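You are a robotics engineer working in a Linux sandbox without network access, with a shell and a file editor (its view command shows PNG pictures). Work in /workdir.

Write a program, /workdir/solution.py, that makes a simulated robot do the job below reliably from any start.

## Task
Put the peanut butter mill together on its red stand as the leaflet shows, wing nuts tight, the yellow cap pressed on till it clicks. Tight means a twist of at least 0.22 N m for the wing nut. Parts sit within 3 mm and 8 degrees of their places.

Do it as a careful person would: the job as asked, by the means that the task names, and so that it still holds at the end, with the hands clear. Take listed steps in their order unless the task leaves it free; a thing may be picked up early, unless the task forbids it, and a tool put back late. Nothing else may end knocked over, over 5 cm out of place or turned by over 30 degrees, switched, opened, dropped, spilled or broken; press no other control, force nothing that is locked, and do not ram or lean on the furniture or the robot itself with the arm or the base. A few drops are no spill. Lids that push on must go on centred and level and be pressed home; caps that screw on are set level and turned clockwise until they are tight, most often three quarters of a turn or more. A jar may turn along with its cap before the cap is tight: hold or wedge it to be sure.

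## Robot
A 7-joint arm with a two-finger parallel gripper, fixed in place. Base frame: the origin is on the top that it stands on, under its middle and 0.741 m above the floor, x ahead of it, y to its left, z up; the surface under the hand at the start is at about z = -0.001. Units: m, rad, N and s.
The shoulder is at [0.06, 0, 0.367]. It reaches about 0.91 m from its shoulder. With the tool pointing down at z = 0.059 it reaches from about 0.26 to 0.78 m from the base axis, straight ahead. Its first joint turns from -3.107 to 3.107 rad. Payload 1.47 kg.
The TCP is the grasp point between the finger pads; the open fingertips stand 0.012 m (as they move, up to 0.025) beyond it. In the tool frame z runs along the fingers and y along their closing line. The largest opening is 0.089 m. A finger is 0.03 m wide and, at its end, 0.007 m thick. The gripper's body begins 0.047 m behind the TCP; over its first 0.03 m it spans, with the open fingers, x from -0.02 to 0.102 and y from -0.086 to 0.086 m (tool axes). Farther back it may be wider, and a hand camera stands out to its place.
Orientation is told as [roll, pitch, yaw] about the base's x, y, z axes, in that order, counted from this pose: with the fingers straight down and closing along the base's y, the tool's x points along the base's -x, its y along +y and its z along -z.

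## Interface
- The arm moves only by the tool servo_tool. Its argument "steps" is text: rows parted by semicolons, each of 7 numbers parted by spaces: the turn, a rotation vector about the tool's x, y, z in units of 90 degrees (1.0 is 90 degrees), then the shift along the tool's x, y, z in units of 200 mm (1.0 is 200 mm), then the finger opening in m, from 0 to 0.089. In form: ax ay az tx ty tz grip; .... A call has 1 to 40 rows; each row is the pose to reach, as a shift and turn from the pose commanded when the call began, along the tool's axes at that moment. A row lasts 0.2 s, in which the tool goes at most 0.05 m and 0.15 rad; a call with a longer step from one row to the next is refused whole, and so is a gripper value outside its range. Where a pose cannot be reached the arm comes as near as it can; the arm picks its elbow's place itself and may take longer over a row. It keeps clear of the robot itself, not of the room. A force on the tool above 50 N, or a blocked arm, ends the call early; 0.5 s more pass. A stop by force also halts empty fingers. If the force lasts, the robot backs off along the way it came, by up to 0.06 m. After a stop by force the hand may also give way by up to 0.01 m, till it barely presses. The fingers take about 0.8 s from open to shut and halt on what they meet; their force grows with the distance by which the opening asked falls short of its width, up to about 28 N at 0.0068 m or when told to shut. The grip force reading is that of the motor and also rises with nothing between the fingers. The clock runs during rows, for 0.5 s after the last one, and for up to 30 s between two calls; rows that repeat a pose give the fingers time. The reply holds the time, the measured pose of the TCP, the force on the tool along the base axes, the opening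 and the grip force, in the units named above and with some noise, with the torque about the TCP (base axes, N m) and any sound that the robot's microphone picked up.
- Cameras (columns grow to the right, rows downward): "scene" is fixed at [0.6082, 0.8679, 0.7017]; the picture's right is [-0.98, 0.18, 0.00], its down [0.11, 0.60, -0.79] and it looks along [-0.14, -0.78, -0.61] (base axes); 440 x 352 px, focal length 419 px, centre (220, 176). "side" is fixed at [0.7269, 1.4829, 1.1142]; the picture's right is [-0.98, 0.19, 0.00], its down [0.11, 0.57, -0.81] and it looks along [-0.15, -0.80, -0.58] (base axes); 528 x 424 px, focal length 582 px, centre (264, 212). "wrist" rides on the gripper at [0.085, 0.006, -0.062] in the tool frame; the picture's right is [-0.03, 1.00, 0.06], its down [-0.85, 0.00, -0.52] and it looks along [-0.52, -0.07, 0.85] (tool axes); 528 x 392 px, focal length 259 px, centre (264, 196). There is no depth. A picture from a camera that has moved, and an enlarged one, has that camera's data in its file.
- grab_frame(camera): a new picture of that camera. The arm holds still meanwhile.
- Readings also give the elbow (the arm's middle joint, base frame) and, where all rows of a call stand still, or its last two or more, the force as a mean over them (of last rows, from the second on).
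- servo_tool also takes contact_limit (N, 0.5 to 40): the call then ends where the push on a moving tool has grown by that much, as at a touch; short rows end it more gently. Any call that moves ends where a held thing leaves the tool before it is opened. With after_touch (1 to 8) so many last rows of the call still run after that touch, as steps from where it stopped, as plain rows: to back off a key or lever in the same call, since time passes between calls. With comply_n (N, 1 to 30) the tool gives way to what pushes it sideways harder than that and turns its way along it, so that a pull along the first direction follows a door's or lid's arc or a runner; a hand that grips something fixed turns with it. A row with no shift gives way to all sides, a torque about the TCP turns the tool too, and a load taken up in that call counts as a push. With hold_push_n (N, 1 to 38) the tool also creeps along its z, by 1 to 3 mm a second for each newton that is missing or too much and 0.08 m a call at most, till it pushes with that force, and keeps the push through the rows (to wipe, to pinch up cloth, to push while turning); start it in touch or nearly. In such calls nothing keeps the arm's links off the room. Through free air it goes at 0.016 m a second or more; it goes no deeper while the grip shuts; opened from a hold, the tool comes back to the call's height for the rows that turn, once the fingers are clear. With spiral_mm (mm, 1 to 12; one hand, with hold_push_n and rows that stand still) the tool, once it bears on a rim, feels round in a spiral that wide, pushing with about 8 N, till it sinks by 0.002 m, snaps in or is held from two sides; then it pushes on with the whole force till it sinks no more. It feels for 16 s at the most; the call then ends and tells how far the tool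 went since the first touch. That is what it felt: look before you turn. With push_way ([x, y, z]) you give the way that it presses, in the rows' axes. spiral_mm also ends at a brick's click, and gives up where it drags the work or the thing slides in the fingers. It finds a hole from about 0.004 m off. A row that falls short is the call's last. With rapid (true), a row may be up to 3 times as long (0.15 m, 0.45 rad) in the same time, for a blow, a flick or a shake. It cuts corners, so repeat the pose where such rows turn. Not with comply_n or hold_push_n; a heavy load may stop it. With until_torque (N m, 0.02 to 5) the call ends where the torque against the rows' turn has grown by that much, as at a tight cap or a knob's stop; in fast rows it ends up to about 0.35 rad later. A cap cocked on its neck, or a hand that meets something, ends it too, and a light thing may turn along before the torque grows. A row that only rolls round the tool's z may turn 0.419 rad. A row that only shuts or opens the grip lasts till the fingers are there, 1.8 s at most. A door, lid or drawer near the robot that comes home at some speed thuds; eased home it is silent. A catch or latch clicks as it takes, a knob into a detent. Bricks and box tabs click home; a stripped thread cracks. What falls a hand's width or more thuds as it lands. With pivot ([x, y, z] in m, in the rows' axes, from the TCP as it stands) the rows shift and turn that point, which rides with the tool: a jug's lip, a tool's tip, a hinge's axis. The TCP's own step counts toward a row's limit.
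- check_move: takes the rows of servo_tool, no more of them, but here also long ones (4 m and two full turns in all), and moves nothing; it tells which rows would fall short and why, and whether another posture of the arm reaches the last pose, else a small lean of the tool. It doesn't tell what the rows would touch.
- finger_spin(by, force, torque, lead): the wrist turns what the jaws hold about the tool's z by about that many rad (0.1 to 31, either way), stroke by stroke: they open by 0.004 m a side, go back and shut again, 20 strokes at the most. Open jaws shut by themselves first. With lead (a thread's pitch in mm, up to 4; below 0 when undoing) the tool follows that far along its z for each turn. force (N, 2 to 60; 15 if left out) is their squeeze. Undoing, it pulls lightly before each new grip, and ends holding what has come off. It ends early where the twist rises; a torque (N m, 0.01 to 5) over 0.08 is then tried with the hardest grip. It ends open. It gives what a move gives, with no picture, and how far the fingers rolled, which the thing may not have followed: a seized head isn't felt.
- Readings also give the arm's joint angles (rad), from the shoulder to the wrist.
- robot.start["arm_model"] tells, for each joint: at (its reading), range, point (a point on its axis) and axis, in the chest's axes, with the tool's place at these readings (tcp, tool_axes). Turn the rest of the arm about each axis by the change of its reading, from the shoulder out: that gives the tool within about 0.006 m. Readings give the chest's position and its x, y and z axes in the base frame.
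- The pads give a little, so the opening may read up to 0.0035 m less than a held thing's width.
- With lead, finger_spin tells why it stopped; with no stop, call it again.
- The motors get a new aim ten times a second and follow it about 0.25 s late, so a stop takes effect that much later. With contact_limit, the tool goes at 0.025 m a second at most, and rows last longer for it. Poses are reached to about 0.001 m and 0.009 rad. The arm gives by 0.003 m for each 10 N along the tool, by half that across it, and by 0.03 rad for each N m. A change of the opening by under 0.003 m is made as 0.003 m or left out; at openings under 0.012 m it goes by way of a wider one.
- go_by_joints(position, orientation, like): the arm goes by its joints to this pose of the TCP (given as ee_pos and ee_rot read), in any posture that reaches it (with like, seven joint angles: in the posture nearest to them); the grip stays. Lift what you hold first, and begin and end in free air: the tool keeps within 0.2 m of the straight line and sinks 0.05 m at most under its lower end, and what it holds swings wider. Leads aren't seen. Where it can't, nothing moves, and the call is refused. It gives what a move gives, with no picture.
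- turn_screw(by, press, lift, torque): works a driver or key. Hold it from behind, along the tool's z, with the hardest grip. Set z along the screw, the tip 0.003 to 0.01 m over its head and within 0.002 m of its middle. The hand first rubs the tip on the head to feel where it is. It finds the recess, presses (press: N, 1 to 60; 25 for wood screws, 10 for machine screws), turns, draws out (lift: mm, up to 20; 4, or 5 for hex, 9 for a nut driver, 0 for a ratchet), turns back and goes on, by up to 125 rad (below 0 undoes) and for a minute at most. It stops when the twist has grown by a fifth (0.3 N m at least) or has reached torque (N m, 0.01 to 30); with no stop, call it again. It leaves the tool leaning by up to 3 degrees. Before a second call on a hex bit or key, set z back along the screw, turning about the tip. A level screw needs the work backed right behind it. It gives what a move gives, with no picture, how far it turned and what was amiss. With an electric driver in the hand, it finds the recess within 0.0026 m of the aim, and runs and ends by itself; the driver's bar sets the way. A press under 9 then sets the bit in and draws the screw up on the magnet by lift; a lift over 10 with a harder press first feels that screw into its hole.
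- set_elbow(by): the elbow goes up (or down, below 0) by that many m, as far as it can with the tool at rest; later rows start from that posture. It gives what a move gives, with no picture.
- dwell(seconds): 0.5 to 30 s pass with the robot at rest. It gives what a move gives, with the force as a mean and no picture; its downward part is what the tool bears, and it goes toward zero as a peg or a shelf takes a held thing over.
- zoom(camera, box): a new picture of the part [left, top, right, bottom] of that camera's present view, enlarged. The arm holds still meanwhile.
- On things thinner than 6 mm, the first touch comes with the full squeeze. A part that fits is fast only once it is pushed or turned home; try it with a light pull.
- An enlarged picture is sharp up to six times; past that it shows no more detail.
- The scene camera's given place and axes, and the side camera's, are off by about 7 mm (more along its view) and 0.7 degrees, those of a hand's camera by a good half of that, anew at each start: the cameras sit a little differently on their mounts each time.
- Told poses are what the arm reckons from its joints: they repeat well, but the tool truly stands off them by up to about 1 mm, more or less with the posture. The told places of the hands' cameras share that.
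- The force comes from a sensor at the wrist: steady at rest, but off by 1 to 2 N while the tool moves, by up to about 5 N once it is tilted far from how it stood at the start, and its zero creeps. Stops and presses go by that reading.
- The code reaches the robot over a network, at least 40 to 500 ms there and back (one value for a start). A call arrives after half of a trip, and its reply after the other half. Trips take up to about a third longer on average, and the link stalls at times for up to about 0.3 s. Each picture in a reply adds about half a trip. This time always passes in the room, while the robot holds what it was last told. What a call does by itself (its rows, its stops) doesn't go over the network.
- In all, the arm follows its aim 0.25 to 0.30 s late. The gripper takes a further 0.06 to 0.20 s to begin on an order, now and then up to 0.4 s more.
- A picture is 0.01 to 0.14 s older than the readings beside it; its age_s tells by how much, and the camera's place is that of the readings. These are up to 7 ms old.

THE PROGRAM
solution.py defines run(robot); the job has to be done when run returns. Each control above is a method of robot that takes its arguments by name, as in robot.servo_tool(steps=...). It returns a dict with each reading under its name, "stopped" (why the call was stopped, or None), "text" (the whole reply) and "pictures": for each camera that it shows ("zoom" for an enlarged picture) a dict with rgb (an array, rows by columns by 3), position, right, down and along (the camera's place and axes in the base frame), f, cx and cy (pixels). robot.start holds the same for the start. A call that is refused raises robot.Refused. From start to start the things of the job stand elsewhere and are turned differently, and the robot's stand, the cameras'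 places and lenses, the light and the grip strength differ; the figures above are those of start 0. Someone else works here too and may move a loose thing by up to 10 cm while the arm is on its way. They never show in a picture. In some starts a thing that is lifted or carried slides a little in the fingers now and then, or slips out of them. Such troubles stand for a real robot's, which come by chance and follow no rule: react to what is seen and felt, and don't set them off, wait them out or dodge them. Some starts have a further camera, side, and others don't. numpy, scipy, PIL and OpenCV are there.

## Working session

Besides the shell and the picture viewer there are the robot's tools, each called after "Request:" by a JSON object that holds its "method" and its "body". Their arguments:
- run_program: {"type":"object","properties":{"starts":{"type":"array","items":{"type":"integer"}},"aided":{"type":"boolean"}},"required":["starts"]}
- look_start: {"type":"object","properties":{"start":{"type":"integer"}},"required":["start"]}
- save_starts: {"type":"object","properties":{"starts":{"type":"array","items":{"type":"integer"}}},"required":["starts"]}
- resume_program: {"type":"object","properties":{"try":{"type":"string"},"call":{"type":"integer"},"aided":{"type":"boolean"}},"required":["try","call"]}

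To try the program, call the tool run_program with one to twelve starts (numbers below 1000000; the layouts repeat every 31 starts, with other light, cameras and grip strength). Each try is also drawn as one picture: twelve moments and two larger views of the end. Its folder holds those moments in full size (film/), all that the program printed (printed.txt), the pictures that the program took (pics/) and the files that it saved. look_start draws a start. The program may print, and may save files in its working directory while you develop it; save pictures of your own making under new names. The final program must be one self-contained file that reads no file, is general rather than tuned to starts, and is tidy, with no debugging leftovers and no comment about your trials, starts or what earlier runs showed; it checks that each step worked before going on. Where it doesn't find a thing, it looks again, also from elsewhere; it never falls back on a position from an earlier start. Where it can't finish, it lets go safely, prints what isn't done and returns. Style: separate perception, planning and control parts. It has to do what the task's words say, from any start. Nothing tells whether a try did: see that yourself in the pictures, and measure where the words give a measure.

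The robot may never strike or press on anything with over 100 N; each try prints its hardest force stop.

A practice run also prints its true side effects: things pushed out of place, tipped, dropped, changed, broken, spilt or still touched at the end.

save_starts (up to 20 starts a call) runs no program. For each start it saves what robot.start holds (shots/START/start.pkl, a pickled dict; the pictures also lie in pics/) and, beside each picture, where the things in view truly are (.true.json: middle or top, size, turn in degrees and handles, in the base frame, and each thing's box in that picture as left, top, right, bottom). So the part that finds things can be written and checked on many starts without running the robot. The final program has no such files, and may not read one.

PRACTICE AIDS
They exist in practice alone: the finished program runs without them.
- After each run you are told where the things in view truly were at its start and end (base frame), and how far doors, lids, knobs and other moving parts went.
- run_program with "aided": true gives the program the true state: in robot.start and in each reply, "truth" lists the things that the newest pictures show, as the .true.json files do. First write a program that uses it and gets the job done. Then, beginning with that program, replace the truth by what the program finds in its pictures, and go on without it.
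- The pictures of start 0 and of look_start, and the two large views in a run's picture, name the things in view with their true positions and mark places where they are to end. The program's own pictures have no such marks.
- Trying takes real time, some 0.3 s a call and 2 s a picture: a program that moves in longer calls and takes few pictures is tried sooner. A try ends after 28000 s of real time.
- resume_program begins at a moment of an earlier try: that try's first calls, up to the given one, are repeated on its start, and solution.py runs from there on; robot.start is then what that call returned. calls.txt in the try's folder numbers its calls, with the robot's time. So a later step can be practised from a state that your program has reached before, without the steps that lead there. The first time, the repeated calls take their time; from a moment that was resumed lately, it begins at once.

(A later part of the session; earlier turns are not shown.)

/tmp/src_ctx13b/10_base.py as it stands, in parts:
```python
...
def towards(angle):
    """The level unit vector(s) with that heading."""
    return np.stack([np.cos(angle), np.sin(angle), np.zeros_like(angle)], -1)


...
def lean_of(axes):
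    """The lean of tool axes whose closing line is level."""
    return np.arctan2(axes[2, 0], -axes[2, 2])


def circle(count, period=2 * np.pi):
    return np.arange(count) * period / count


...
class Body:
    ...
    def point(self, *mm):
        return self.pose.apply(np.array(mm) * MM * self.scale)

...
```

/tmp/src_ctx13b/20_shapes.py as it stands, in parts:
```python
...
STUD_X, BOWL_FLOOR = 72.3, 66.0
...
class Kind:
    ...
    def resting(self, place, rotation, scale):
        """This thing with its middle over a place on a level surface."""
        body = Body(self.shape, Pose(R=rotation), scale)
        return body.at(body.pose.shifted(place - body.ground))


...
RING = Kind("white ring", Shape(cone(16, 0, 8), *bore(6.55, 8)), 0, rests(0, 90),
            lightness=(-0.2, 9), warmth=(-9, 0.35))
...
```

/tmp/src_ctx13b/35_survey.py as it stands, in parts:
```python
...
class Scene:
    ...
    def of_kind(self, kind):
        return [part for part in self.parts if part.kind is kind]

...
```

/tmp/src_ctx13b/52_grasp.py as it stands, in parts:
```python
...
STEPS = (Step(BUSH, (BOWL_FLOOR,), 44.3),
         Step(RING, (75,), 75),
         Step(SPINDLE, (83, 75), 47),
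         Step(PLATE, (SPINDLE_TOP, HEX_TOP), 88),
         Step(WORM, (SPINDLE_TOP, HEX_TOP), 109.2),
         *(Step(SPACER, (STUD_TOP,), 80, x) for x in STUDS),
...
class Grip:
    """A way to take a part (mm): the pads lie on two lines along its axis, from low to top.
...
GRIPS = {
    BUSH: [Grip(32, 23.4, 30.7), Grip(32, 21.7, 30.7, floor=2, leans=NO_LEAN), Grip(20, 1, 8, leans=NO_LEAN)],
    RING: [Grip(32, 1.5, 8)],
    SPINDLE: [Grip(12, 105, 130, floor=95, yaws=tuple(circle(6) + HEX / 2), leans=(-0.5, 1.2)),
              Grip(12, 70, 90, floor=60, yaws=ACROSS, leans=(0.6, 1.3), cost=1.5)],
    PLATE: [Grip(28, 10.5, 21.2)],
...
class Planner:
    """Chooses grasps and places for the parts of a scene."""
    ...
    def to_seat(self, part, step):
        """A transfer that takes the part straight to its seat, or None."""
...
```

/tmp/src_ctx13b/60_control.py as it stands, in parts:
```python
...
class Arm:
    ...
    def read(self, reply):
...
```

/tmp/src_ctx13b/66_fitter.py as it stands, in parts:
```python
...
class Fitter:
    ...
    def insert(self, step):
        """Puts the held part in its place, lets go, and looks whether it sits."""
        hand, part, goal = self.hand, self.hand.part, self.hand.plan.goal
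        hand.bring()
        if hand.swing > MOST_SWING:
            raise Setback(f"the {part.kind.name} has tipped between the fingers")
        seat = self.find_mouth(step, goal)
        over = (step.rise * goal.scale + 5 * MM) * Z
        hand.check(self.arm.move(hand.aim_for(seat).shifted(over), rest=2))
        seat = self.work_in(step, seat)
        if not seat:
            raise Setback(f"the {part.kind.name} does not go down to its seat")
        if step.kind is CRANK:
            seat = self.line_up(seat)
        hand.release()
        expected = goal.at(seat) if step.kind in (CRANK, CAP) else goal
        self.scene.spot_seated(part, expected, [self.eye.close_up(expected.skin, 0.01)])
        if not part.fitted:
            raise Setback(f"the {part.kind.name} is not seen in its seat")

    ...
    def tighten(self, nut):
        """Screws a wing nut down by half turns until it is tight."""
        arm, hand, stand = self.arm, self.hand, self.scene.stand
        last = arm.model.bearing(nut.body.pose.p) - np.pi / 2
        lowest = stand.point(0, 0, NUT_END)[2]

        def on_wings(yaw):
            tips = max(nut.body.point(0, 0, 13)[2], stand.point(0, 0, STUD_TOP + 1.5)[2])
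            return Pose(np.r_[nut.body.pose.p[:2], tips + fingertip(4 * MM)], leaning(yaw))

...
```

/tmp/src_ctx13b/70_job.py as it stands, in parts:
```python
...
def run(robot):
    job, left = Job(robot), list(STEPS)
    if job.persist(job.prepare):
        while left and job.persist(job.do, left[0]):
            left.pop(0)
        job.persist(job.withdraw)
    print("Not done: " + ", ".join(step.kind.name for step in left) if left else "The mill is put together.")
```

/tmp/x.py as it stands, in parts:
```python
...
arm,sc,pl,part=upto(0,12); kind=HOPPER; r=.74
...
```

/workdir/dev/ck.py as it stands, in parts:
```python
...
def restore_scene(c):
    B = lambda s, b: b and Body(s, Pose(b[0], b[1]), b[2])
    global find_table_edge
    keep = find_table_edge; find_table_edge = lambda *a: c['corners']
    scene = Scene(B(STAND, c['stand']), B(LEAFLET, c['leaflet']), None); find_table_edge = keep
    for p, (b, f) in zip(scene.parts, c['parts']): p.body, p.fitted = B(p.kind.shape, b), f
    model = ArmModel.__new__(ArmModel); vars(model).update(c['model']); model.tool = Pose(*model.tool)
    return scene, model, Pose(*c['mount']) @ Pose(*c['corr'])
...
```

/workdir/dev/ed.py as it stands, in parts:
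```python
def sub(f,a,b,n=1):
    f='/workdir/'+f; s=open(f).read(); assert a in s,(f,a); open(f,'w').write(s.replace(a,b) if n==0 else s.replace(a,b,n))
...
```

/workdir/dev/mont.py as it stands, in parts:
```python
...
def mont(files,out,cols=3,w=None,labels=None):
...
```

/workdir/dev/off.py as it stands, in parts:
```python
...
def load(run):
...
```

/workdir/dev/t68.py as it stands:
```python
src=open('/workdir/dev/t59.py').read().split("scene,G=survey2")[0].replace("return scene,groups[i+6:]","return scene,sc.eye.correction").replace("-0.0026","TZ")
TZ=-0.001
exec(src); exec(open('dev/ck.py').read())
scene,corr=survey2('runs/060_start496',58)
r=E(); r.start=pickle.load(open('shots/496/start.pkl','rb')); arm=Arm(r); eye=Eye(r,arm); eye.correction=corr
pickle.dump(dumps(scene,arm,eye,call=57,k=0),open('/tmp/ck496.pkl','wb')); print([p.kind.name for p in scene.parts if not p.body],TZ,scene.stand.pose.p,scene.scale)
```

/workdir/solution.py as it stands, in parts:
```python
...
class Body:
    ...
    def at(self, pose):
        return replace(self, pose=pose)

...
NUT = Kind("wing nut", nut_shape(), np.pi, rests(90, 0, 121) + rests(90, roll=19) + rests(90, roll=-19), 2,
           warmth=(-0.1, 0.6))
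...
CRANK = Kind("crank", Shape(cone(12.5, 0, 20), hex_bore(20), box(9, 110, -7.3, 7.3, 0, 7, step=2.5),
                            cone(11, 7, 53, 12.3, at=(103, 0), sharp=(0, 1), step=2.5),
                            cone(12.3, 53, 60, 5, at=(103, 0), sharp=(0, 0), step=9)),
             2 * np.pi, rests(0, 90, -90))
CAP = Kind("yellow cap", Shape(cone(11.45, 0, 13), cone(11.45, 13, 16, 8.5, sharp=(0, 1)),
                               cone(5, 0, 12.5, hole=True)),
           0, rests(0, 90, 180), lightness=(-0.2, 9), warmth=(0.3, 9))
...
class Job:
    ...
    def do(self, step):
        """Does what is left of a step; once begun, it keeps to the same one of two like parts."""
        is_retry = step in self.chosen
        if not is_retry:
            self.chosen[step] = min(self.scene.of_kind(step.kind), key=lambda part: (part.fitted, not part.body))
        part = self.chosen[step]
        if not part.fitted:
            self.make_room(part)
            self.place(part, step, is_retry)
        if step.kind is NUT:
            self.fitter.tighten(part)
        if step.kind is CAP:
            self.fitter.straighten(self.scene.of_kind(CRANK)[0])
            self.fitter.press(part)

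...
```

```bash
cd /workdir; grep -n "^STAND" -B3 -A14 src/20_shapes.py; cat > dev/t75.py <<'EOF'
exec(open('/workdir/dev/off.py').read()); exec(open('dev/ck.py').read())
c=pickle.load(open('runs/064_start496/ck_end.pkl','rb')); scene,model,mount=restore_scene(c); pl=Planner(model,scene,mount)
ring=scene.of_kind(RING)[0]
for offs in ((0,8,-8),(0,8,-8,13,-13)):
    GRIPS[RING]=[Grip(32,1.5,8,offsets=offs)]
    for r in (29,32):
        out=[]
        for a in circle(6):
            ring.body=RING.resting(scene.stand.point(*(r*towards(a))[:2],BOWL_FLOOR),np.eye(3),scene.scale)
            t=pl.to_seat(ring,STEPS[1]); out.append(t and (round(t.cost,1),round(lean_of(t.source.path[0].R),2)))
        print(offs,r,out)
EOF
python3 dev/t75.py
```

```text
81-        return body.at(body.pose.shifted(place - body.ground))
82-
83-
84:STAND = stand_shape()
85-LEAFLET = Shape(prism([(-95, 0), (96, 0), (53, 265.5)], -210, 210, SIDEWAYS, step=8))
86-WALL = Shape(box(-1000, 1000, 110, 130, 0, 1000, step=30))
87-CAMERA_POST = np.array([-90, 165, 0]) * MM
88-ROBOT_BASE = Shape(box(-138, 137, -130, 218, 64, 100, step=6), cone(120, -10, 64, step=30),
89-                   cone(66, 100, 112, at=(60, 0), step=30), cone(55, 112, 300, at=(60, 0), step=30))
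90-
91-HEX = np.pi / 3
92-BUSH = Kind("brass bush", Shape(cone(10, 0, 21.7), cone(16, 21.7, 30.7), *bore(6.2, 30.7)),
93-            0, rests(0, 74.5, 180), warmth=(0.3, 9))
94-RING = Kind("white ring", Shape(cone(16, 0, 8), *bore(6.55, 8)), 0, rests(0, 90),
95-            lightness=(-0.2, 9), warmth=(-9, 0.35))
96-SPINDLE = Kind("spindle", Shape(cone(5.9, 0, 36), cone(11.7, 36, 41), hexagon(12, 41, 144.2, step=2.5),
97-                                cone(4.5, 144.2, 158.8, sharp=(0, 1)), cone(4.5, 158.8, 160.4, 2.9, sharp=(0, 1))),
98-               HEX, rests(93), slants=rests(50, 58, 66, 74, 82, 100, 107, 114, 122, 130))
(0, 8, -8) 29 [(np.float64(2.3), np.float64(0.0)), None, (np.float64(1.9), np.float64(0.0)), (np.float64(2.1), np.float64(0.0)), (np.float64(1.6), np.float64(0.0)), (np.float64(1.7), np.float64(0.0))]
(0, 8, -8) 32 [(np.float64(1.9), np.float64(0.0)), None, (np.float64(2.0), np.float64(0.0)), (np.float64(2.1), np.float64(0.0)), None, (np.float64(2.0), np.float64(0.0))]
(0, 8, -8, 13, -13) 29 [(np.float64(2.3), np.float64(0.0)), None, (np.float64(1.9), np.float64(0.0)), (np.float64(2.1), np.float64(0.0)), (np.float64(1.6), np.float64(0.0)), (np.float64(1.7), np.float64(0.0))]
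(0, 8, -8, 13, -13) 32 [(np.float64(1.9), np.float64(0.0)), None, (np.float64(2.0), np.float64(0.0)), (np.float64(2.1), np.float64(0.0)), None, (np.float64(2.0), np.float64(0.0))]
```

Request:
{"method": "run_program", "body": {"starts": [499,500,501,502,503,504]}}

```text
start 499: the simulator could not run this start; take another

start 500: the simulator could not run this start; take another

start 501: the simulator could not run this start; take another

start 502: the simulator could not run this start; take another

start 503: the simulator could not run this start; take another

start 504: the simulator could not run this start; take another
```

```bash
cd /workdir; md5sum solution.py; python3 -c "import solution; print(solution.run)"; ls -d runs/06*; ls -la runs/065* 2>/dev/null | head -20; df -h /workdir /tmp | tail -2; free -g | head -2; ps aux --sort=-%cpu | head -4 | cut -c1-160
```

```text
a5ae74ab57279928b122c96f1d9af0e8  solution.py
<function run at 0x7f87390aa700>
runs/060_start492
runs/060_start493
runs/060_start494
runs/060_start495
runs/060_start496
runs/060_start497
runs/060_start498
runs/062_start496
runs/063_start496
runs/064_start496
runs/065_start499
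runs/065_start500
runs/065_start501
runs/065_start502
runs/065_start503
runs/065_start504
runs/065_start499:
total 152
drwxr-xr-x   4 agent agent   4096 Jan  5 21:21 .
drwxr-xr-x 197 agent agent   4096 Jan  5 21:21 ..
drwxr-xr-x   2 agent agent  12288 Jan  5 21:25 .link
drwxr-xr-x   2 agent agent   4096 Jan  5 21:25 pics
-rw-r--r--   1 agent agent     55 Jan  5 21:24 printed.txt
-rw-r--r--   1 agent agent 124267 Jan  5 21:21 solution.py

runs/065_start500:
total 148
drwxr-xr-x   4 agent agent   4096 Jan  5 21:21 .
drwxr-xr-x 197 agent agent   4096 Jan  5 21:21 ..
drwxr-xr-x   2 agent agent  12288 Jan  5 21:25 .link
drwxr-xr-x   2 agent agent   4096 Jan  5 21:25 pics
-rw-r--r--   1 agent agent      0 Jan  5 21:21 printed.txt
-rw-r--r--   1 agent agent 124267 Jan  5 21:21 solution.py

runs/065_start501:
total 148
/dev/vda        252G   15G   67G  19% /
/dev/vda        252G   15G   67G  19% /
               total        used        free      shared  buff/cache   available
Mem:               3           0           3           0           0           3
USER       PID %CPU %MEM    VSZ   RSS TTY      STAT START   TIME COMMAND
root        53  1.8  0.0      0     0 ?        S    Jan04  30:18 [kswapd0]
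root         1  0.4  0.3  67784 15344 ?        S<Ll Jan04   7:12 /process_api --firecracker-init --addr 0.0.0.0:2024 --max-ws-buffer-size 32768 --block-local-co
```

Request:
{"method": "run_program", "body": {"starts": [505]}}

```text
start 505: the program ran to its end; ended at 1191 s after 623 calls; force stops 0; side effects: none; picture: runs/066_start505/film.png
truly, at the start (base frame, m): brass bush middle [0.785, 0.225, 0.007], turned -173.0 degrees; white thrust ring middle [0.38, 0.114, -0.004], turned 83.0 degrees; mill spindle middle [0.532, 0.109, 0.076], turned -65.0 degrees; toothed grinding plate middle [0.581, -0.05, 0.002], turned 41.0 degrees; feed worm middle [0.528, 0.324, 0.024], turned 76.0 degrees; red upper plate middle [0.267, -0.154, 0.004], turned -130.0 degrees; black spacer middle [0.426, 0.236, 0.001], turned 16.0 degrees; blue spring middle [0.341, 0.079, 0.0], turned -80.0 degrees; black spacer middle [0.367, -0.07, 0.001], turned -119.0 degrees; blue spring middle [0.188, -0.191, 0.0], turned -128.0 degrees; steel hopper middle [0.751, 0.076, 0.021], turned -18.0 degrees; mill crank middle [0.469, -0.213, 0.022], turned -124.0 degrees; wing nut middle [0.681, 0.273, 0.0], turned -142.0 degrees; wing nut middle [0.298, 0.087, 0.0], turned 57.0 degrees; yellow end cap middle [0.341, -0.198, 0.0], turned -56.0 degrees; spindle block middle [0.532, 0.109, 0.012], turned 178.0 degrees
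truly, at the end (base frame, m): brass bush middle [0.422, 0.015, 0.051], turned -134.0 degrees; white thrust ring middle [0.421, 0.015, 0.07], turned -7.0 degrees; mill spindle middle [0.422, 0.016, 0.118], turned -75.0 degrees; toothed grinding plate middle [0.422, 0.016, 0.09], turned 45.0 degrees; feed worm middle [0.421, 0.016, 0.133], turned 46.0 degrees; red upper plate middle [0.421, 0.015, 0.103], turned -135.0 degrees; black spacer middle [0.472, 0.067, 0.081], turned 5.0 degrees; blue spring middle [0.371, -0.036, 0.107], turned 146.0 degrees; black spacer middle [0.372, -0.036, 0.081], turned 138.0 degrees; blue spring middle [0.472, 0.066, 0.107], turned -82.0 degrees; steel hopper middle [0.422, 0.015, 0.134], turned -49.0 degrees; mill crank middle [0.385, -0.022, 0.193], turned -135.0 degrees; wing nut middle [0.371, -0.036, 0.126], turned -24.0 degrees; wing nut middle [0.472, 0.067, 0.126], turned 31.0 degrees; yellow end cap middle [0.421, 0.016, 0.196], turned -25.0 degrees; spindle block middle [0.532, 0.109, 0.012], turned 178.0 degrees
Setback: the black spacer is not where it was.
Setback: the wing nut is not seen in its seat.
Setback: the wing nut is not to be seen.
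The mill is put together.
```

```bash
cd /workdir; for d in runs/065*; do echo $d $(ls $d/pics | wc -l) "$(cat $d/printed.txt)"; done; dmesg 2>&1 | tail -3 | cut -c1-200; cat dev/pv.py | head -30; python3 - <<'EOF'
import glob,json,re
fs=sorted(glob.glob('runs/066_start505/pics/*.json'),key=lambda f:int(re.findall(r'(\d+)_\w+\.json',f)[0]))
print(' '.join('%s:%s'%(f.split('/')[-1][:-5].replace('_zoom',''),'%.2f'%json.load(open(f))['position'][2]) for f in fs[80:]))
EOF
```

```text
runs/065_start499 150 Setback: the toothed plate slipped out of the fingers.
runs/065_start500 120 
runs/065_start501 124 
runs/065_start502 130 
runs/065_start503 102 
runs/065_start504 120 
bash: line 835: dmesg: command not found
exec(open('/workdir/dev/off.py').read())
import json
def pics(d):
    out=[]
    for f in sorted(glob.glob(d+'/pics/*.json'),key=lambda f:int(os.path.basename(f).split('_')[0])):
        n=os.path.basename(f)[:-5]
        if 'scene' in n or 'side' in n or 'true' in n: continue
        out.append((n,f))
    return out
def pic(f):
    p=json.load(open(f)); p['rgb']=cv2.imread(f[:-4]+'png')[...,::-1].copy(); return p
def groups_of(d,limit=None):
    P=pics(d); groups=[]
    c=pickle.load(open(sorted(glob.glob('/workdir/runs/035_*/ck_0.pkl'))[0],'rb')); told_mount=Pose(*c['mount'])
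    for n,f in P[1:limit]:
        v=View(pic(f)); v.hand=Body(finger_shape(89),v.told@told_mount.inverse()); v.name=n
        if 'wrist' in n: groups.append([v])
        else: groups[-1].append(v)
    return groups,View(pic(P[0][1]))
class E: pass
def survey_of(d,limit=None):
    groups,v0=groups_of(d,limit)
    pan=[];i=0
    while len(groups[i])==1: pan.append(groups[i][0]); i+=1
    ring=[]
    while i<len(groups) and len(groups[i])>=6 and len(ring)<6: ring.append(groups[i][:6]); i+=1
    stand=find_stand(pan,v0.pose.p)
    wides=[g[0] for g in ring]; quarters=[v for g in ring for v in g[1:5]]; close=[g[5] for g in ring]
    sc=Scout(None,E()); stand=sc.fit_stand(stand,pan+wides,close,quarters)
    for g in groups[i:]:
219_wrist:0.38 220:0.38 221:0.38 222:0.38 223:0.38 225:0.38 226:0.38 227:0.38 228:0.38 231:0.38 232:0.38 233:0.38 234:0.38 236:0.38 237:0.38 238:0.38 239:0.38 242:0.15 251:0.23 252:0.23 258:0.29 263:0.20 273:0.35 274:0.35 281:0.41 285:0.13 293:0.22 294:0.22 300:0.27 304:0.19 313:0.23 314:0.23 319:0.29 323:0.16 334:0.09 335:0.09 340:0.15 343_wrist:0.32 344:0.32 346:0.32 347:0.32 348:0.32 350_wrist:0.32 351:0.32 352:0.32 353:0.32 354:0.32 356_wrist:0.32 357:0.32 358:0.32 359:0.32 360:0.32 362:0.32 363:0.32 364:0.32 365:0.32 367:0.32 368:0.32 369:0.32 370:0.32 372:0.32 373:0.32 374:0.32 375:0.32 378_wrist:0.40 379:0.40 380:0.40 381:0.40 382:0.40 384_wrist:0.40 385:0.40 386:0.40 387:0.40 388:0.40 390_wrist:0.40 391:0.40 392:0.40 393:0.40 394:0.40 396_wrist:0.40 397:0.40 398:0.40 399:0.40 400:0.40 402_wrist:0.40 403:0.40 404:0.40 405:0.40 406:0.40 408:0.40 409:0.40 410:0.40 411:0.40 413:0.40 414:0.40 415:0.40 416:0.40 418:0.40 419:0.40 420:0.40 421:0.40 424:0.40 425:0.40 426:0.40 427:0.40 429:0.40 430:0.40 431:0.40 432:0.40 434_wrist:0.42 435:0.42 436:0.42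 437:0.42 439:0.42 441_wrist:0.42 442:0.42 443:0.42 444:0.42 445:0.42 447_wrist:0.42 448:0.42 449:0.42 450:0.42 451:0.42 453:0.42 454:0.42 455:0.42 456:0.42 458:0.42 459:0.42 460:0.42 461:0.42 463:0.42 464:0.42 465:0.42 466:0.42 469:0.29 532:0.15 541:0.24 542:0.24 548:0.30 553:0.29 614:0.19 621:0.35 622:0.35 628:0.41 632:0.15 639:0.30 640:0.30 645:0.36 649:0.15 656:0.30 657:0.30 662:0.36 663:0.36
```

```bash
cd /workdir; python3 - <<'EOF'
exec(open('dev/pv.py').read())
d='runs/066_start505/pics/'
ims=[cv2.imread(glob.glob(d+'%d_*.png'%n)[0]) for n in (323,334,335,340,365,370,456,461,469,548,662,663)]
mont(ims,'/tmp/m505.png',4,400)
EOF
python3 - <<'EOF'
import resource,subprocess
subprocess.run(['python3','dev/t68.py'],cwd='/workdir'); print('peak MB',resource.getrusage(resource.RUSAGE_CHILDREN).ru_maxrss/1024)
EOF
```

```text
[] -0.001 [ 0.49  0.04 -0.  ] 0.9798913384231314
peak MB 338.05859375
```

View /tmp/m505.png

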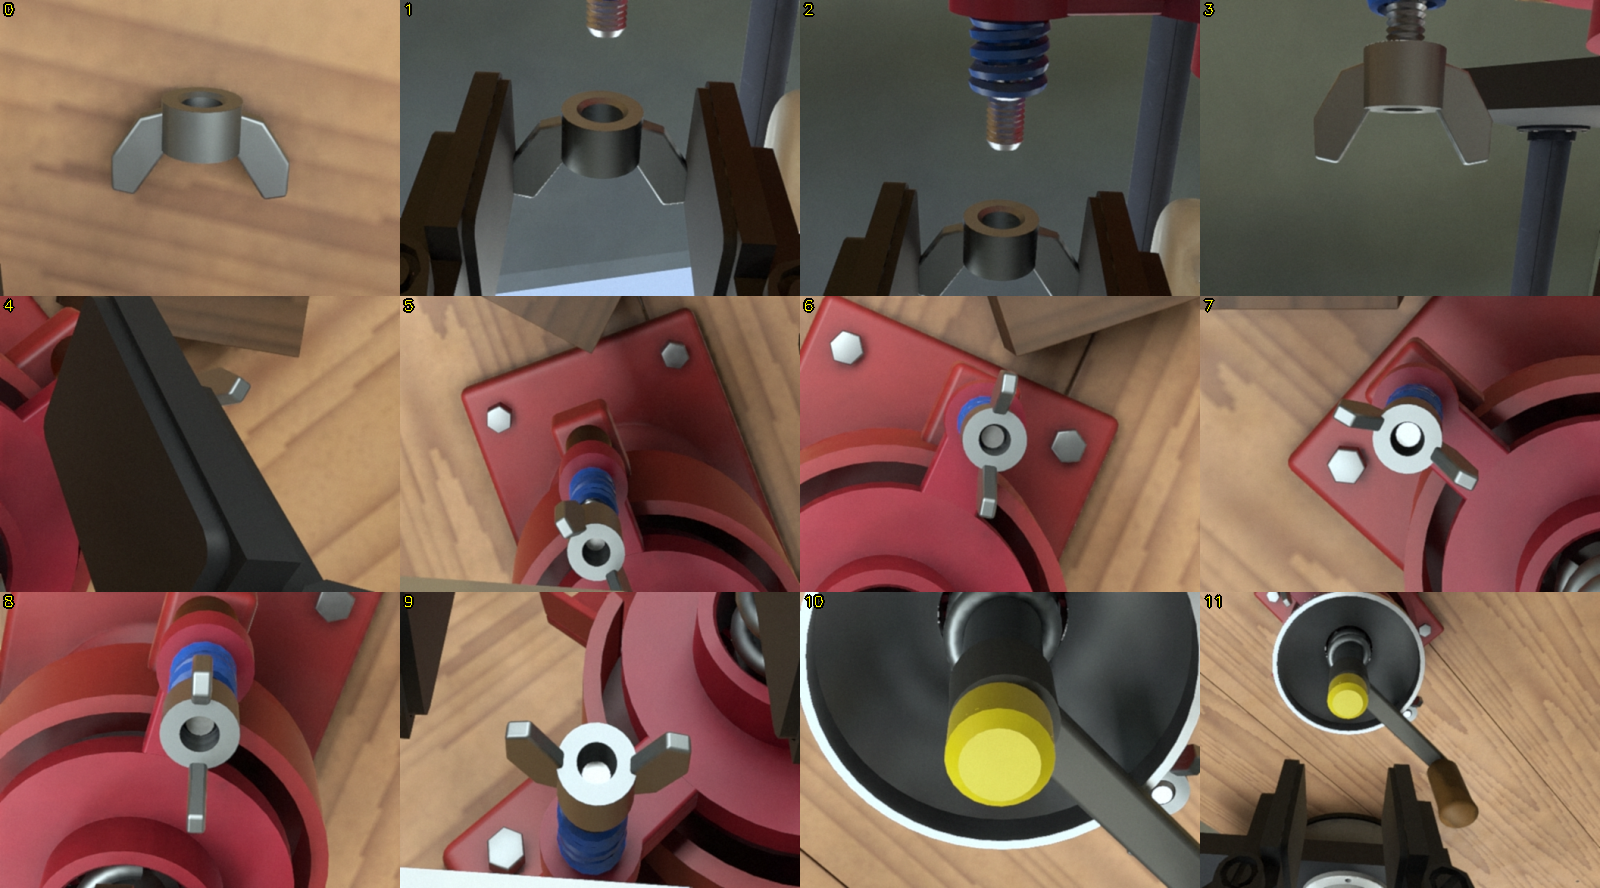

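```bash
cd /workdir; python3 - <<'EOF'
exec(open('dev/ed.py').read())
sub('src/66_fitter.py','''        expected = goal.at(seat) if step.kind in (CRANK, CAP) else goal
''','''        if step.kind is NUT:
            part.body, part.fitted = goal, True
            return
        expected = goal.at(seat) if step.kind in (CRANK, CAP) else goal
''')
sub('src/66_fitter.py','''"""Puts the held part in its place, lets go, and looks whether it sits."""''','''"""Puts the held part in its place, lets go, and looks whether it sits; at a wing nut, tighten looks."""''')
sub('src/66_fitter.py','''"""Screws a wing nut down by half turns until it is tight."""''','''"""Looks from above whether a wing nut is on its stud, and screws it down by half turns until it is tight."""''')
EOF
awk 'length>120' src/*.py; dev/build.sh; md5sum solution.py; rm -rf __pycache__ /tmp/src_ctx13b; cp -r src /tmp/src_ctx13b
```

```text
2571 solution.py
de3618b3edd65ce33105965cf2cc253b  solution.py
```

Request:
{"method": "run_program", "body": {"starts": [506,507,508,509]}}

```text
start 506: the program ran to its end; ended at 1017 s after 496 calls; force stops 0; side effects: none; picture: runs/067_start506/film.png
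truly, at the start (base frame, m): brass bush middle [0.534, 0.366, 0.013], turned 95.0 degrees; white thrust ring middle [0.716, 0.273, 0.002], turned -47.0 degrees; mill spindle middle [0.599, 0.243, 0.079], turned 2.0 degrees; toothed grinding plate middle [0.711, 0.504, 0.008], turned -24.0 degrees; feed worm middle [0.232, 0.26, 0.029], turned 96.0 degrees; red upper plate middle [0.35, -0.074, 0.01], turned -117.0 degrees; black spacer middle [0.45, 0.307, 0.007], turned 111.0 degrees; blue spring middle [0.314, 0.218, 0.006], turned 126.0 degrees; black spacer middle [0.31, 0.155, 0.007], turned -149.0 degrees; blue spring middle [0.303, -0.191, 0.006], turned 43.0 degrees; steel hopper middle [0.665, 0.359, 0.026], turned 65.0 degrees; mill crank middle [0.462, -0.045, 0.027], turned 72.0 degrees; wing nut middle [0.365, 0.049, 0.006], turned 118.0 degrees; wing nut middle [0.505, 0.455, 0.006], turned -40.0 degrees; yellow end cap middle [0.202, -0.123, 0.006], turned -55.0 degrees
truly, at the end (base frame, m): brass bush middle [0.453, 0.127, 0.055], turned 74.0 degrees; white thrust ring middle [0.453, 0.127, 0.074], turned -27.0 degrees; mill spindle middle [0.453, 0.127, 0.119], turned -9.0 degrees; toothed grinding plate middle [0.453, 0.127, 0.092], turned -69.0 degrees; feed worm middle [0.453, 0.127, 0.134], turned 49.0 degrees; red upper plate middle [0.453, 0.127, 0.104], turned -130.0 degrees; black spacer middle [0.498, 0.18, 0.084], turned -49.0 degrees; blue spring middle [0.408, 0.074, 0.108], turned -65.0 degrees; black spacer middle [0.408, 0.074, 0.084], turned -136.0 degrees; steel hopper middle [0.453, 0.127, 0.134], turned 85.0 degrees; mill crank middle [0.421, 0.088, 0.192], turned -130.0 degrees; wing nut middle [0.409, 0.074, 0.127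], turned -20.0 degrees; wing nut middle [0.498, 0.18, 0.127], turned -148.0 degrees; yellow end cap middle [0.453, 0.127, 0.194], turned 10.0 degrees; spindle block middle [0.599, 0.244, 0.018], turned -105.0 degrees; leaflet middle [0.737, -0.007, 0.135], turned -128.0 degrees
Setback: the arm did not get through.
The mill is put together.

start 507: the program ran to its end; ended at 973 s after 487 calls; force stops 0; side effects: none; picture: runs/067_start507/film.png
truly, at the start (base frame, m): brass bush middle [0.709, 0.363, 0.012], turned -136.0 degrees; white thrust ring middle [0.527, 0.211, 0.001], turned -39.0 degrees; mill spindle middle [0.58, 0.258, 0.078], turned 61.0 degrees; toothed grinding plate middle [0.306, 0.176, 0.007], turned 8.0 degrees; feed worm middle [0.578, -0.011, 0.029], turned 137.0 degrees; red upper plate middle [0.353, -0.085, 0.01], turned 37.0 degrees; black spacer middle [0.568, -0.054, 0.006], turned 160.0 degrees; blue spring middle [0.155, -0.021, 0.005], turned 149.0 degrees; black spacer middle [0.445, -0.094, 0.006], turned 114.0 degrees; blue spring middle [0.459, 0.29, 0.005], turned -111.0 degrees; steel hopper middle [0.821, 0.349, 0.025], turned 166.0 degrees; mill crank middle [0.348, -0.19, 0.026], turned 21.0 degrees; wing nut middle [0.334, 0.11, 0.005], turned -65.0 degrees; wing nut middle [0.666, -0.03, 0.005], turned 88.0 degrees; yellow end cap middle [0.271, 0.044, 0.005], turned -161.0 degrees
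truly, at the end (base frame, m): brass bush middle [0.475, 0.067, 0.054], turned -86.0 degrees; white thrust ring middle [0.476, 0.067, 0.072], turned -82.0 degrees; mill spindle middle [0.475, 0.067, 0.118], turned 48.0 degrees; toothed grinding plate middle [0.475, 0.068, 0.091], turned -72.0 degrees; feed worm middle [0.476, 0.067, 0.132], turned 168.0 degrees; red upper plate middle [0.475, 0.067, 0.103], turned 47.0 degrees; black spacer middle [0.429, 0.017, 0.082], turned -139.0 degrees; blue spring middle [0.522, 0.117, 0.107], turned 174.0 degrees; black spacer middle [0.522, 0.118, 0.082], turned 158.0 degrees; blue spring middle [0.428, 0.018, 0.107], turned -140.0 degrees; steel hopper middle [0.475, 0.068, 0.133], turned 151.0 degrees; mill crank middle [0.442, 0.03, 0.189], turned -132.0 degrees; wing nut middle [0.521, 0.117, 0.125], turned -114.0 degrees; wing nut middle [0.429, 0.017, 0.125], turned -136.0 degrees; yellow end cap middle [0.475, 0.067, 0.192], turned -54.0 degrees; spindle block middle [0.58, 0.258, 0.017], turned -128.0 degrees
The mill is put together.

start 508: the program ran to its end; ended at 1092 s after 472 calls; force stops 0; side effects: none; picture: runs/067_start508/film.png
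truly, at the start (base frame, m): brass bush middle [0.278, 0.063, 0.013], turned 130.0 degrees; white thrust ring middle [0.586, 0.007, 0.002], turned -41.0 degrees; mill spindle middle [0.575, 0.197, 0.078], turned 70.0 degrees; toothed grinding plate middle [0.481, 0.134, 0.008], turned 44.0 degrees; feed worm middle [0.618, 0.044, 0.029], turned 53.0 degrees; red upper plate middle [0.273, -0.16, 0.01], turned -142.0 degrees; black spacer middle [0.308, -0.002, 0.007], turned 119.0 degrees; blue spring middle [0.508, 0.295, 0.006], turned -37.0 degrees; black spacer middle [0.516, -0.115, 0.007], turned 22.0 degrees; blue spring middle [0.771, 0.154, 0.006], turned 46.0 degrees; steel hopper middle [0.752, -0.027, 0.026], turned -108.0 degrees; mill crank middle [0.187, -0.011, 0.026], turned -22.0 degrees; wing nut middle [0.271, -0.355, 0.006], turned 27.0 degrees; wing nut middle [0.332, -0.293, 0.006], turned -82.0 degrees; yellow end cap middle [0.138, -0.169, 0.006], turned 98.0 degrees; leaflet middle [0.566, -0.291, 0.136], turned -135.0 degrees
truly, at the end (base frame, m): brass bush middle [0.402, -0.031, 0.054], turned 52.0 degrees; white thrust ring middle [0.402, -0.031, 0.072], turned 1.0 degrees; mill spindle middle [0.402, -0.03, 0.117], turned 43.0 degrees; toothed grinding plate middle [0.402, -0.031, 0.09], turned -17.0 degrees; feed worm middle [0.402, -0.03, 0.131], turned 44.0 degrees; red upper plate middle [0.403, -0.031, 0.102], turned -139.0 degrees; black spacer middle [0.352, -0.075, 0.082], turned -154.0 degrees; blue spring middle [0.352, -0.076, 0.106], turned -71.0 degrees; black spacer middle [0.453, 0.014, 0.082], turned 34.0 degrees; blue spring middle [0.453, 0.013, 0.106], turned 94.0 degrees; steel hopper middle [0.402,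 -0.031, 0.132], turned -127.0 degrees; mill crank middle [0.366, -0.064, 0.188], turned -137.0 degrees; wing nut middle [0.453, 0.014, 0.124], turned -173.0 degrees; wing nut middle [0.352, -0.075, 0.124], turned 35.0 degrees; yellow end cap middle [0.402, -0.031, 0.19], turned 155.0 degrees; leaflet middle [0.566, -0.291, 0.136], turned -135.0 degrees
The mill is put together.

start 509: the program ran to its end; ended at 1083 s after 597 calls; force stops 0; side effects: none; picture: runs/067_start509/film.png
truly, at the start (base frame, m): brass bush middle [0.44, 0.456, 0.014], turned 126.0 degrees; white thrust ring middle [0.504, 0.39, 0.003], turned -4.0 degrees; mill spindle middle [0.313, 0.255, 0.08], turned 118.0 degrees; toothed grinding plate middle [0.429, 0.146, 0.009], turned -142.0 degrees; feed worm middle [0.412, 0.253, 0.03], turned 18.0 degrees; red upper plate middle [0.74, 0.311, 0.011], turned 2.0 degrees; black spacer middle [0.679, 0.051, 0.008], turned 90.0 degrees; blue spring middle [0.699, 0.168, 0.007], turned -81.0 degrees; black spacer middle [0.569, 0.19, 0.008], turned 59.0 degrees; blue spring middle [0.495, 0.14, 0.007], turned 149.0 degrees; steel hopper middle [0.295, 0.384, 0.027], turned -172.0 degrees; mill crank middle [0.615, 0.382, 0.028], turned -70.0 degrees; wing nut middle [0.413, 0.024, 0.007], turned -157.0 degrees; wing nut middle [0.494, 0.451, 0.007], turned 178.0 degrees; yellow end cap middle [0.185, 0.196, 0.007], turned -134.0 degrees; spindle block middle [0.313, 0.255, 0.019], turned -22.0 degrees
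truly, at the end (base frame, m): brass bush middle [0.531, 0.273, 0.056], turned 114.0 degrees; white thrust ring middle [0.531, 0.272, 0.075], turned 18.0 degrees; mill spindle middle [0.532, 0.273, 0.12], turned 121.0 degrees; toothed grinding plate middle [0.532, 0.273, 0.093], turned -119.0 degrees; feed worm middle [0.532, 0.273, 0.135], turned 0.0 degrees; red upper plate middle [0.532, 0.272, 0.105], turned 2.0 degrees; black spacer middle [0.463, 0.27, 0.085], turned -124.0 degrees; blue spring middle [0.601, 0.275, 0.109], turned -64.0 degrees; black spacer middle [0.601, 0.276, 0.085], turned 122.0 degrees; blue spring middle [0.464, 0.27, 0.109], turned 166.0 degrees; steel hopper middle [0.532, 0.273, 0.135], turned 145.0 degrees; mill crank middle [0.583, 0.273, 0.192], turned 1.0 degrees; wing nut middle [0.463, 0.27, 0.128], turned 51.0 degrees; wing nut middle [0.601, 0.275, 0.128], turned -156.0 degrees; yellow end cap middle [0.533, 0.273, 0.195], turned -117.0 degrees; spindle block middle [0.313, 0.255, 0.019], turned -22.0 degrees
Setback: the white ring is not between the fingers.
Setback: the white ring is not where it was.
Setback: the toothed plate slipped out of the fingers.
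Setback: the crank slipped out of the fingers.
The mill is put together.
```

Request:
{"method": "run_program", "body": {"starts": [510,511,512,513]}}

```text
start 510: the program ran to its end; ended at 1125 s after 589 calls; force stops 0; side effects: none; picture: runs/068_start510/film.png
truly, at the start (base frame, m): brass bush middle [0.697, 0.437, 0.008], turned -79.0 degrees; white thrust ring middle [0.384, 0.44, -0.003], turned -123.0 degrees; mill spindle middle [0.614, 0.401, 0.078], turned 170.0 degrees; toothed grinding plate middle [0.345, 0.342, 0.003], turned -64.0 degrees; feed worm middle [0.601, 0.585, 0.025], turned -137.0 degrees; red upper plate middle [0.581, 0.157, 0.005], turned -126.0 degrees; black spacer middle [0.26, 0.221, 0.002], turned -26.0 degrees; blue spring middle [0.573, 0.288, 0.001], turned 101.0 degrees; black spacer middle [0.223, 0.195, 0.002], turned -56.0 degrees; blue spring middle [0.317, -0.083, 0.001], turned -177.0 degrees; steel hopper middle [0.784, 0.209, 0.022], turned -11.0 degrees; mill crank middle [0.302, 0.119, 0.023], turned -154.0 degrees; wing nut middle [0.335, -0.162, 0.001], turned -147.0 degrees; wing nut middle [0.496, 0.281, 0.001], turned 146.0 degrees; yellow end cap middle [0.519, 0.366, 0.001], turned -54.0 degrees
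truly, at the end (base frame, m): brass bush middle [0.438, 0.191, 0.052], turned -68.0 degrees; white thrust ring middle [0.438, 0.191, 0.071], turned -121.0 degrees; mill spindle middle [0.438, 0.192, 0.119], turned 170.0 degrees; toothed grinding plate middle [0.439, 0.192, 0.091], turned -70.0 degrees; feed worm middle [0.439, 0.192, 0.134], turned -130.0 degrees; red upper plate middle [0.438, 0.192, 0.104], turned -133.0 degrees; black spacer middle [0.488, 0.245, 0.082], turned -37.0 degrees; blue spring middle [0.39, 0.139, 0.108], turned 82.0 degrees; black spacer middle [0.39, 0.139, 0.082], turned 140.0 degrees; blue spring middle [0.487, 0.246, 0.108], turned -110.0 degrees; steel hopper middle [0.438, 0.191, 0.135], turned 35.0 degrees; mill crank middle [0.404, 0.151, 0.195], turned -130.0 degrees; wing nut middle [0.39, 0.139, 0.127], turned -163.0 degrees; wing nut middle [0.487, 0.245, 0.127], turned 29.0 degrees; yellow end cap middle [0.438, 0.191, 0.198], turned -67.0 degrees
Setback: the wing nut slipped out of the fingers.
The mill is put together.

start 511: the program ran to its end; ended at 1087 s after 494 calls; force stops 0; side effects: none; picture: runs/068_start511/film.png
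truly, at the start (base frame, m): brass bush middle [0.717, 0.14, 0.01], turned -109.0 degrees; white thrust ring middle [0.58, 0.345, -0.001], turned -122.0 degrees; mill spindle middle [0.659, 0.066, 0.076], turned -162.0 degrees; toothed grinding plate middle [0.309, 0.178, 0.005], turned -123.0 degrees; feed worm middle [0.641, 0.385, 0.026], turned -115.0 degrees; red upper plate middle [0.331, -0.265, 0.007], turned 90.0 degrees; black spacer middle [0.597, -0.08, 0.003], turned -50.0 degrees; blue spring middle [0.374, -0.042, 0.002], turned 114.0 degrees; black spacer middle [0.279, -0.093, 0.003], turned -158.0 degrees; blue spring middle [0.35, 0.091, 0.002], turned -138.0 degrees; steel hopper middle [0.819, 0.235, 0.023], turned 96.0 degrees; mill crank middle [0.492, -0.128, 0.023], turned -42.0 degrees; wing nut middle [0.474, 0.243, 0.003], turned 168.0 degrees; wing nut middle [0.43, 0.22, 0.003], turned 20.0 degrees; yellow end cap middle [0.378, -0.143, 0.002], turned 50.0 degrees
truly, at the end (base frame, m): brass bush middle [0.467, 0.059, 0.052], turned -111.0 degrees; white thrust ring middle [0.467, 0.059, 0.07], turned -123.0 degrees; mill spindle middle [0.467, 0.06, 0.116], turned -137.0 degrees; toothed grinding plate middle [0.468, 0.06, 0.089], turned -17.0 degrees; feed worm middle [0.467, 0.06, 0.131], turned -137.0 degrees; red upper plate middle [0.467, 0.06, 0.101], turned -135.0 degrees; black spacer middle [0.417, 0.011, 0.08], turned -170.0 degrees; steel hopper middle [0.467, 0.059, 0.131], turned 40.0 degrees; mill crank middle [0.43, 0.025, 0.188], turned -137.0 degrees; wing nut middle [0.418, 0.011, 0.124], turned 2.0 degrees; wing nut middle [0.516, 0.108, 0.124], turned 31.0 degrees; yellow end cap middle [0.466, 0.06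, 0.191], turned 95.0 degrees; spindle block middle [0.659, 0.066, 0.014], turned -134.0 degrees
The mill is put together.

start 512: the program ran to its end; ended at 1209 s after 528 calls; force stops 0; side effects: none; picture: runs/068_start512/film.png
truly, at the start (base frame, m): brass bush middle [0.509, 0.38, 0.013], turned 18.0 degrees; white thrust ring middle [0.816, 0.215, 0.001], turned 119.0 degrees; mill spindle middle [0.539, 0.287, 0.081], turned -11.0 degrees; toothed grinding plate middle [0.584, 0.096, 0.008], turned 58.0 degrees; feed worm middle [0.455, -0.016, 0.03], turned -146.0 degrees; red upper plate middle [0.29, -0.112, 0.01], turned -110.0 degrees; black spacer middle [0.435, 0.324, 0.006], turned 128.0 degrees; blue spring middle [0.233, 0.214, 0.005], turned -2.0 degrees; black spacer middle [0.325, 0.249, 0.006], turned -36.0 degrees; blue spring middle [0.257, 0.089, 0.005], turned -126.0 degrees; steel hopper middle [0.679, 0.196, 0.026], turned 180.0 degrees; mill crank middle [0.485, -0.088, 0.027], turned -124.0 degrees; wing nut middle [0.28, -0.222, 0.006], turned -55.0 degrees; wing nut middle [0.363, 0.463, 0.006], turned 140.0 degrees; yellow end cap middle [0.363, 0.195, 0.005], turned 167.0 degrees; leaflet middle [0.732, -0.058, 0.121], turned -121.0 degrees
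truly, at the end (base frame, m): brass bush middle [0.428, 0.086, 0.056], turned -21.0 degrees; white thrust ring middle [0.428, 0.086, 0.075], turned 155.0 degrees; mill spindle middle [0.428, 0.086, 0.123], turned -9.0 degrees; toothed grinding plate middle [0.429, 0.086, 0.095], turned 51.0 degrees; feed worm middle [0.428, 0.086, 0.137], turned -129.0 degrees; red upper plate middle [0.428, 0.086, 0.107], turned -130.0 degrees; black spacer middle [0.473, 0.14, 0.086], turned -32.0 degrees; blue spring middle [0.382, 0.031, 0.111], turned 107.0 degrees; black spacer middle [0.383, 0.031, 0.086], turned -14.0 degrees; steel hopper middle [0.428, 0.085, 0.138], turned 158.0 degrees; mill crank middle [0.395, 0.045, 0.197], turned -129.0 degrees; wing nut middle [0.383, 0.03, 0.13], turned -84.0 degrees; wing nut middle [0.473, 0.14, 0.13], turned 97.0 degrees; yellow end cap middle [0.428, 0.086, 0.2], turned 113.0 degrees; spindle block middle [0.539, 0.286, 0.018], turned -128.0 degrees
Setback: the hopper is not where it was.
The mill is put together.

start 513: the program ran to its end; ended at 1013 s after 487 calls; force stops 0; side effects: none; picture: runs/068_start513/film.png
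truly, at the start (base frame, m): brass bush middle [0.448, 0.415, 0.008], turned 122.0 degrees; white thrust ring middle [0.571, 0.072, -0.003], turned -151.0 degrees; mill spindle middle [0.518, 0.271, 0.075], turned 13.0 degrees; toothed grinding plate middle [0.626, 0.142, 0.004], turned 135.0 degrees; feed worm middle [0.643, 0.394, 0.025], turned -27.0 degrees; red upper plate middle [0.371, 0.255, 0.006], turned -140.0 degrees; black spacer middle [0.379, 0.401, 0.002], turned 65.0 degrees; blue spring middle [0.431, -0.179, 0.001], turned 106.0 degrees; black spacer middle [0.434, -0.04, 0.002], turned -22.0 degrees; blue spring middle [0.276, 0.061, 0.001], turned -126.0 degrees; steel hopper middle [0.719, 0.188, 0.022], turned 112.0 degrees; mill crank middle [0.339, -0.053, 0.022], turned 152.0 degrees; wing nut middle [0.616, 0.526, 0.002], turned 63.0 degrees; wing nut middle [0.6, 0.354, 0.002], turned -171.0 degrees; yellow end cap middle [0.312, 0.083, 0.001], turned -165.0 degrees; spindle block middle [0.518, 0.271, 0.013], turned -139.0 degrees
truly, at the end (base frame, m): brass bush middle [0.456, 0.137, 0.05], turned 99.0 degrees; white thrust ring middle [0.456, 0.137, 0.069], turned -128.0 degrees; mill spindle middle [0.455, 0.137, 0.115], turned -8.0 degrees; toothed grinding plate middle [0.456, 0.137, 0.088], turned 52.0 degrees; feed worm middle [0.456, 0.137, 0.129], turned -68.0 degrees; red upper plate middle [0.456, 0.137, 0.1], turned -128.0 degrees; black spacer middle [0.414, 0.082, 0.079], turned -92.0 degrees; blue spring middle [0.414, 0.082, 0.104], turned 143.0 degrees; black spacer middle [0.498, 0.19, 0.079], turned 13.0 degrees; blue spring middle [0.498, 0.19, 0.104], turned -105.0 degrees; steel hopper middle [0.456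, 0.136, 0.13], turned 105.0 degrees; mill crank middle [0.424, 0.096, 0.186], turned -128.0 degrees; wing nut middle [0.498, 0.19, 0.122], turned 102.0 degrees; wing nut middle [0.414, 0.082, 0.122], turned 4.0 degrees; yellow end cap middle [0.455, 0.136, 0.19], turned 127.0 degrees; spindle block middle [0.518, 0.271, 0.013], turned -139.0 degrees
The mill is put together.
```

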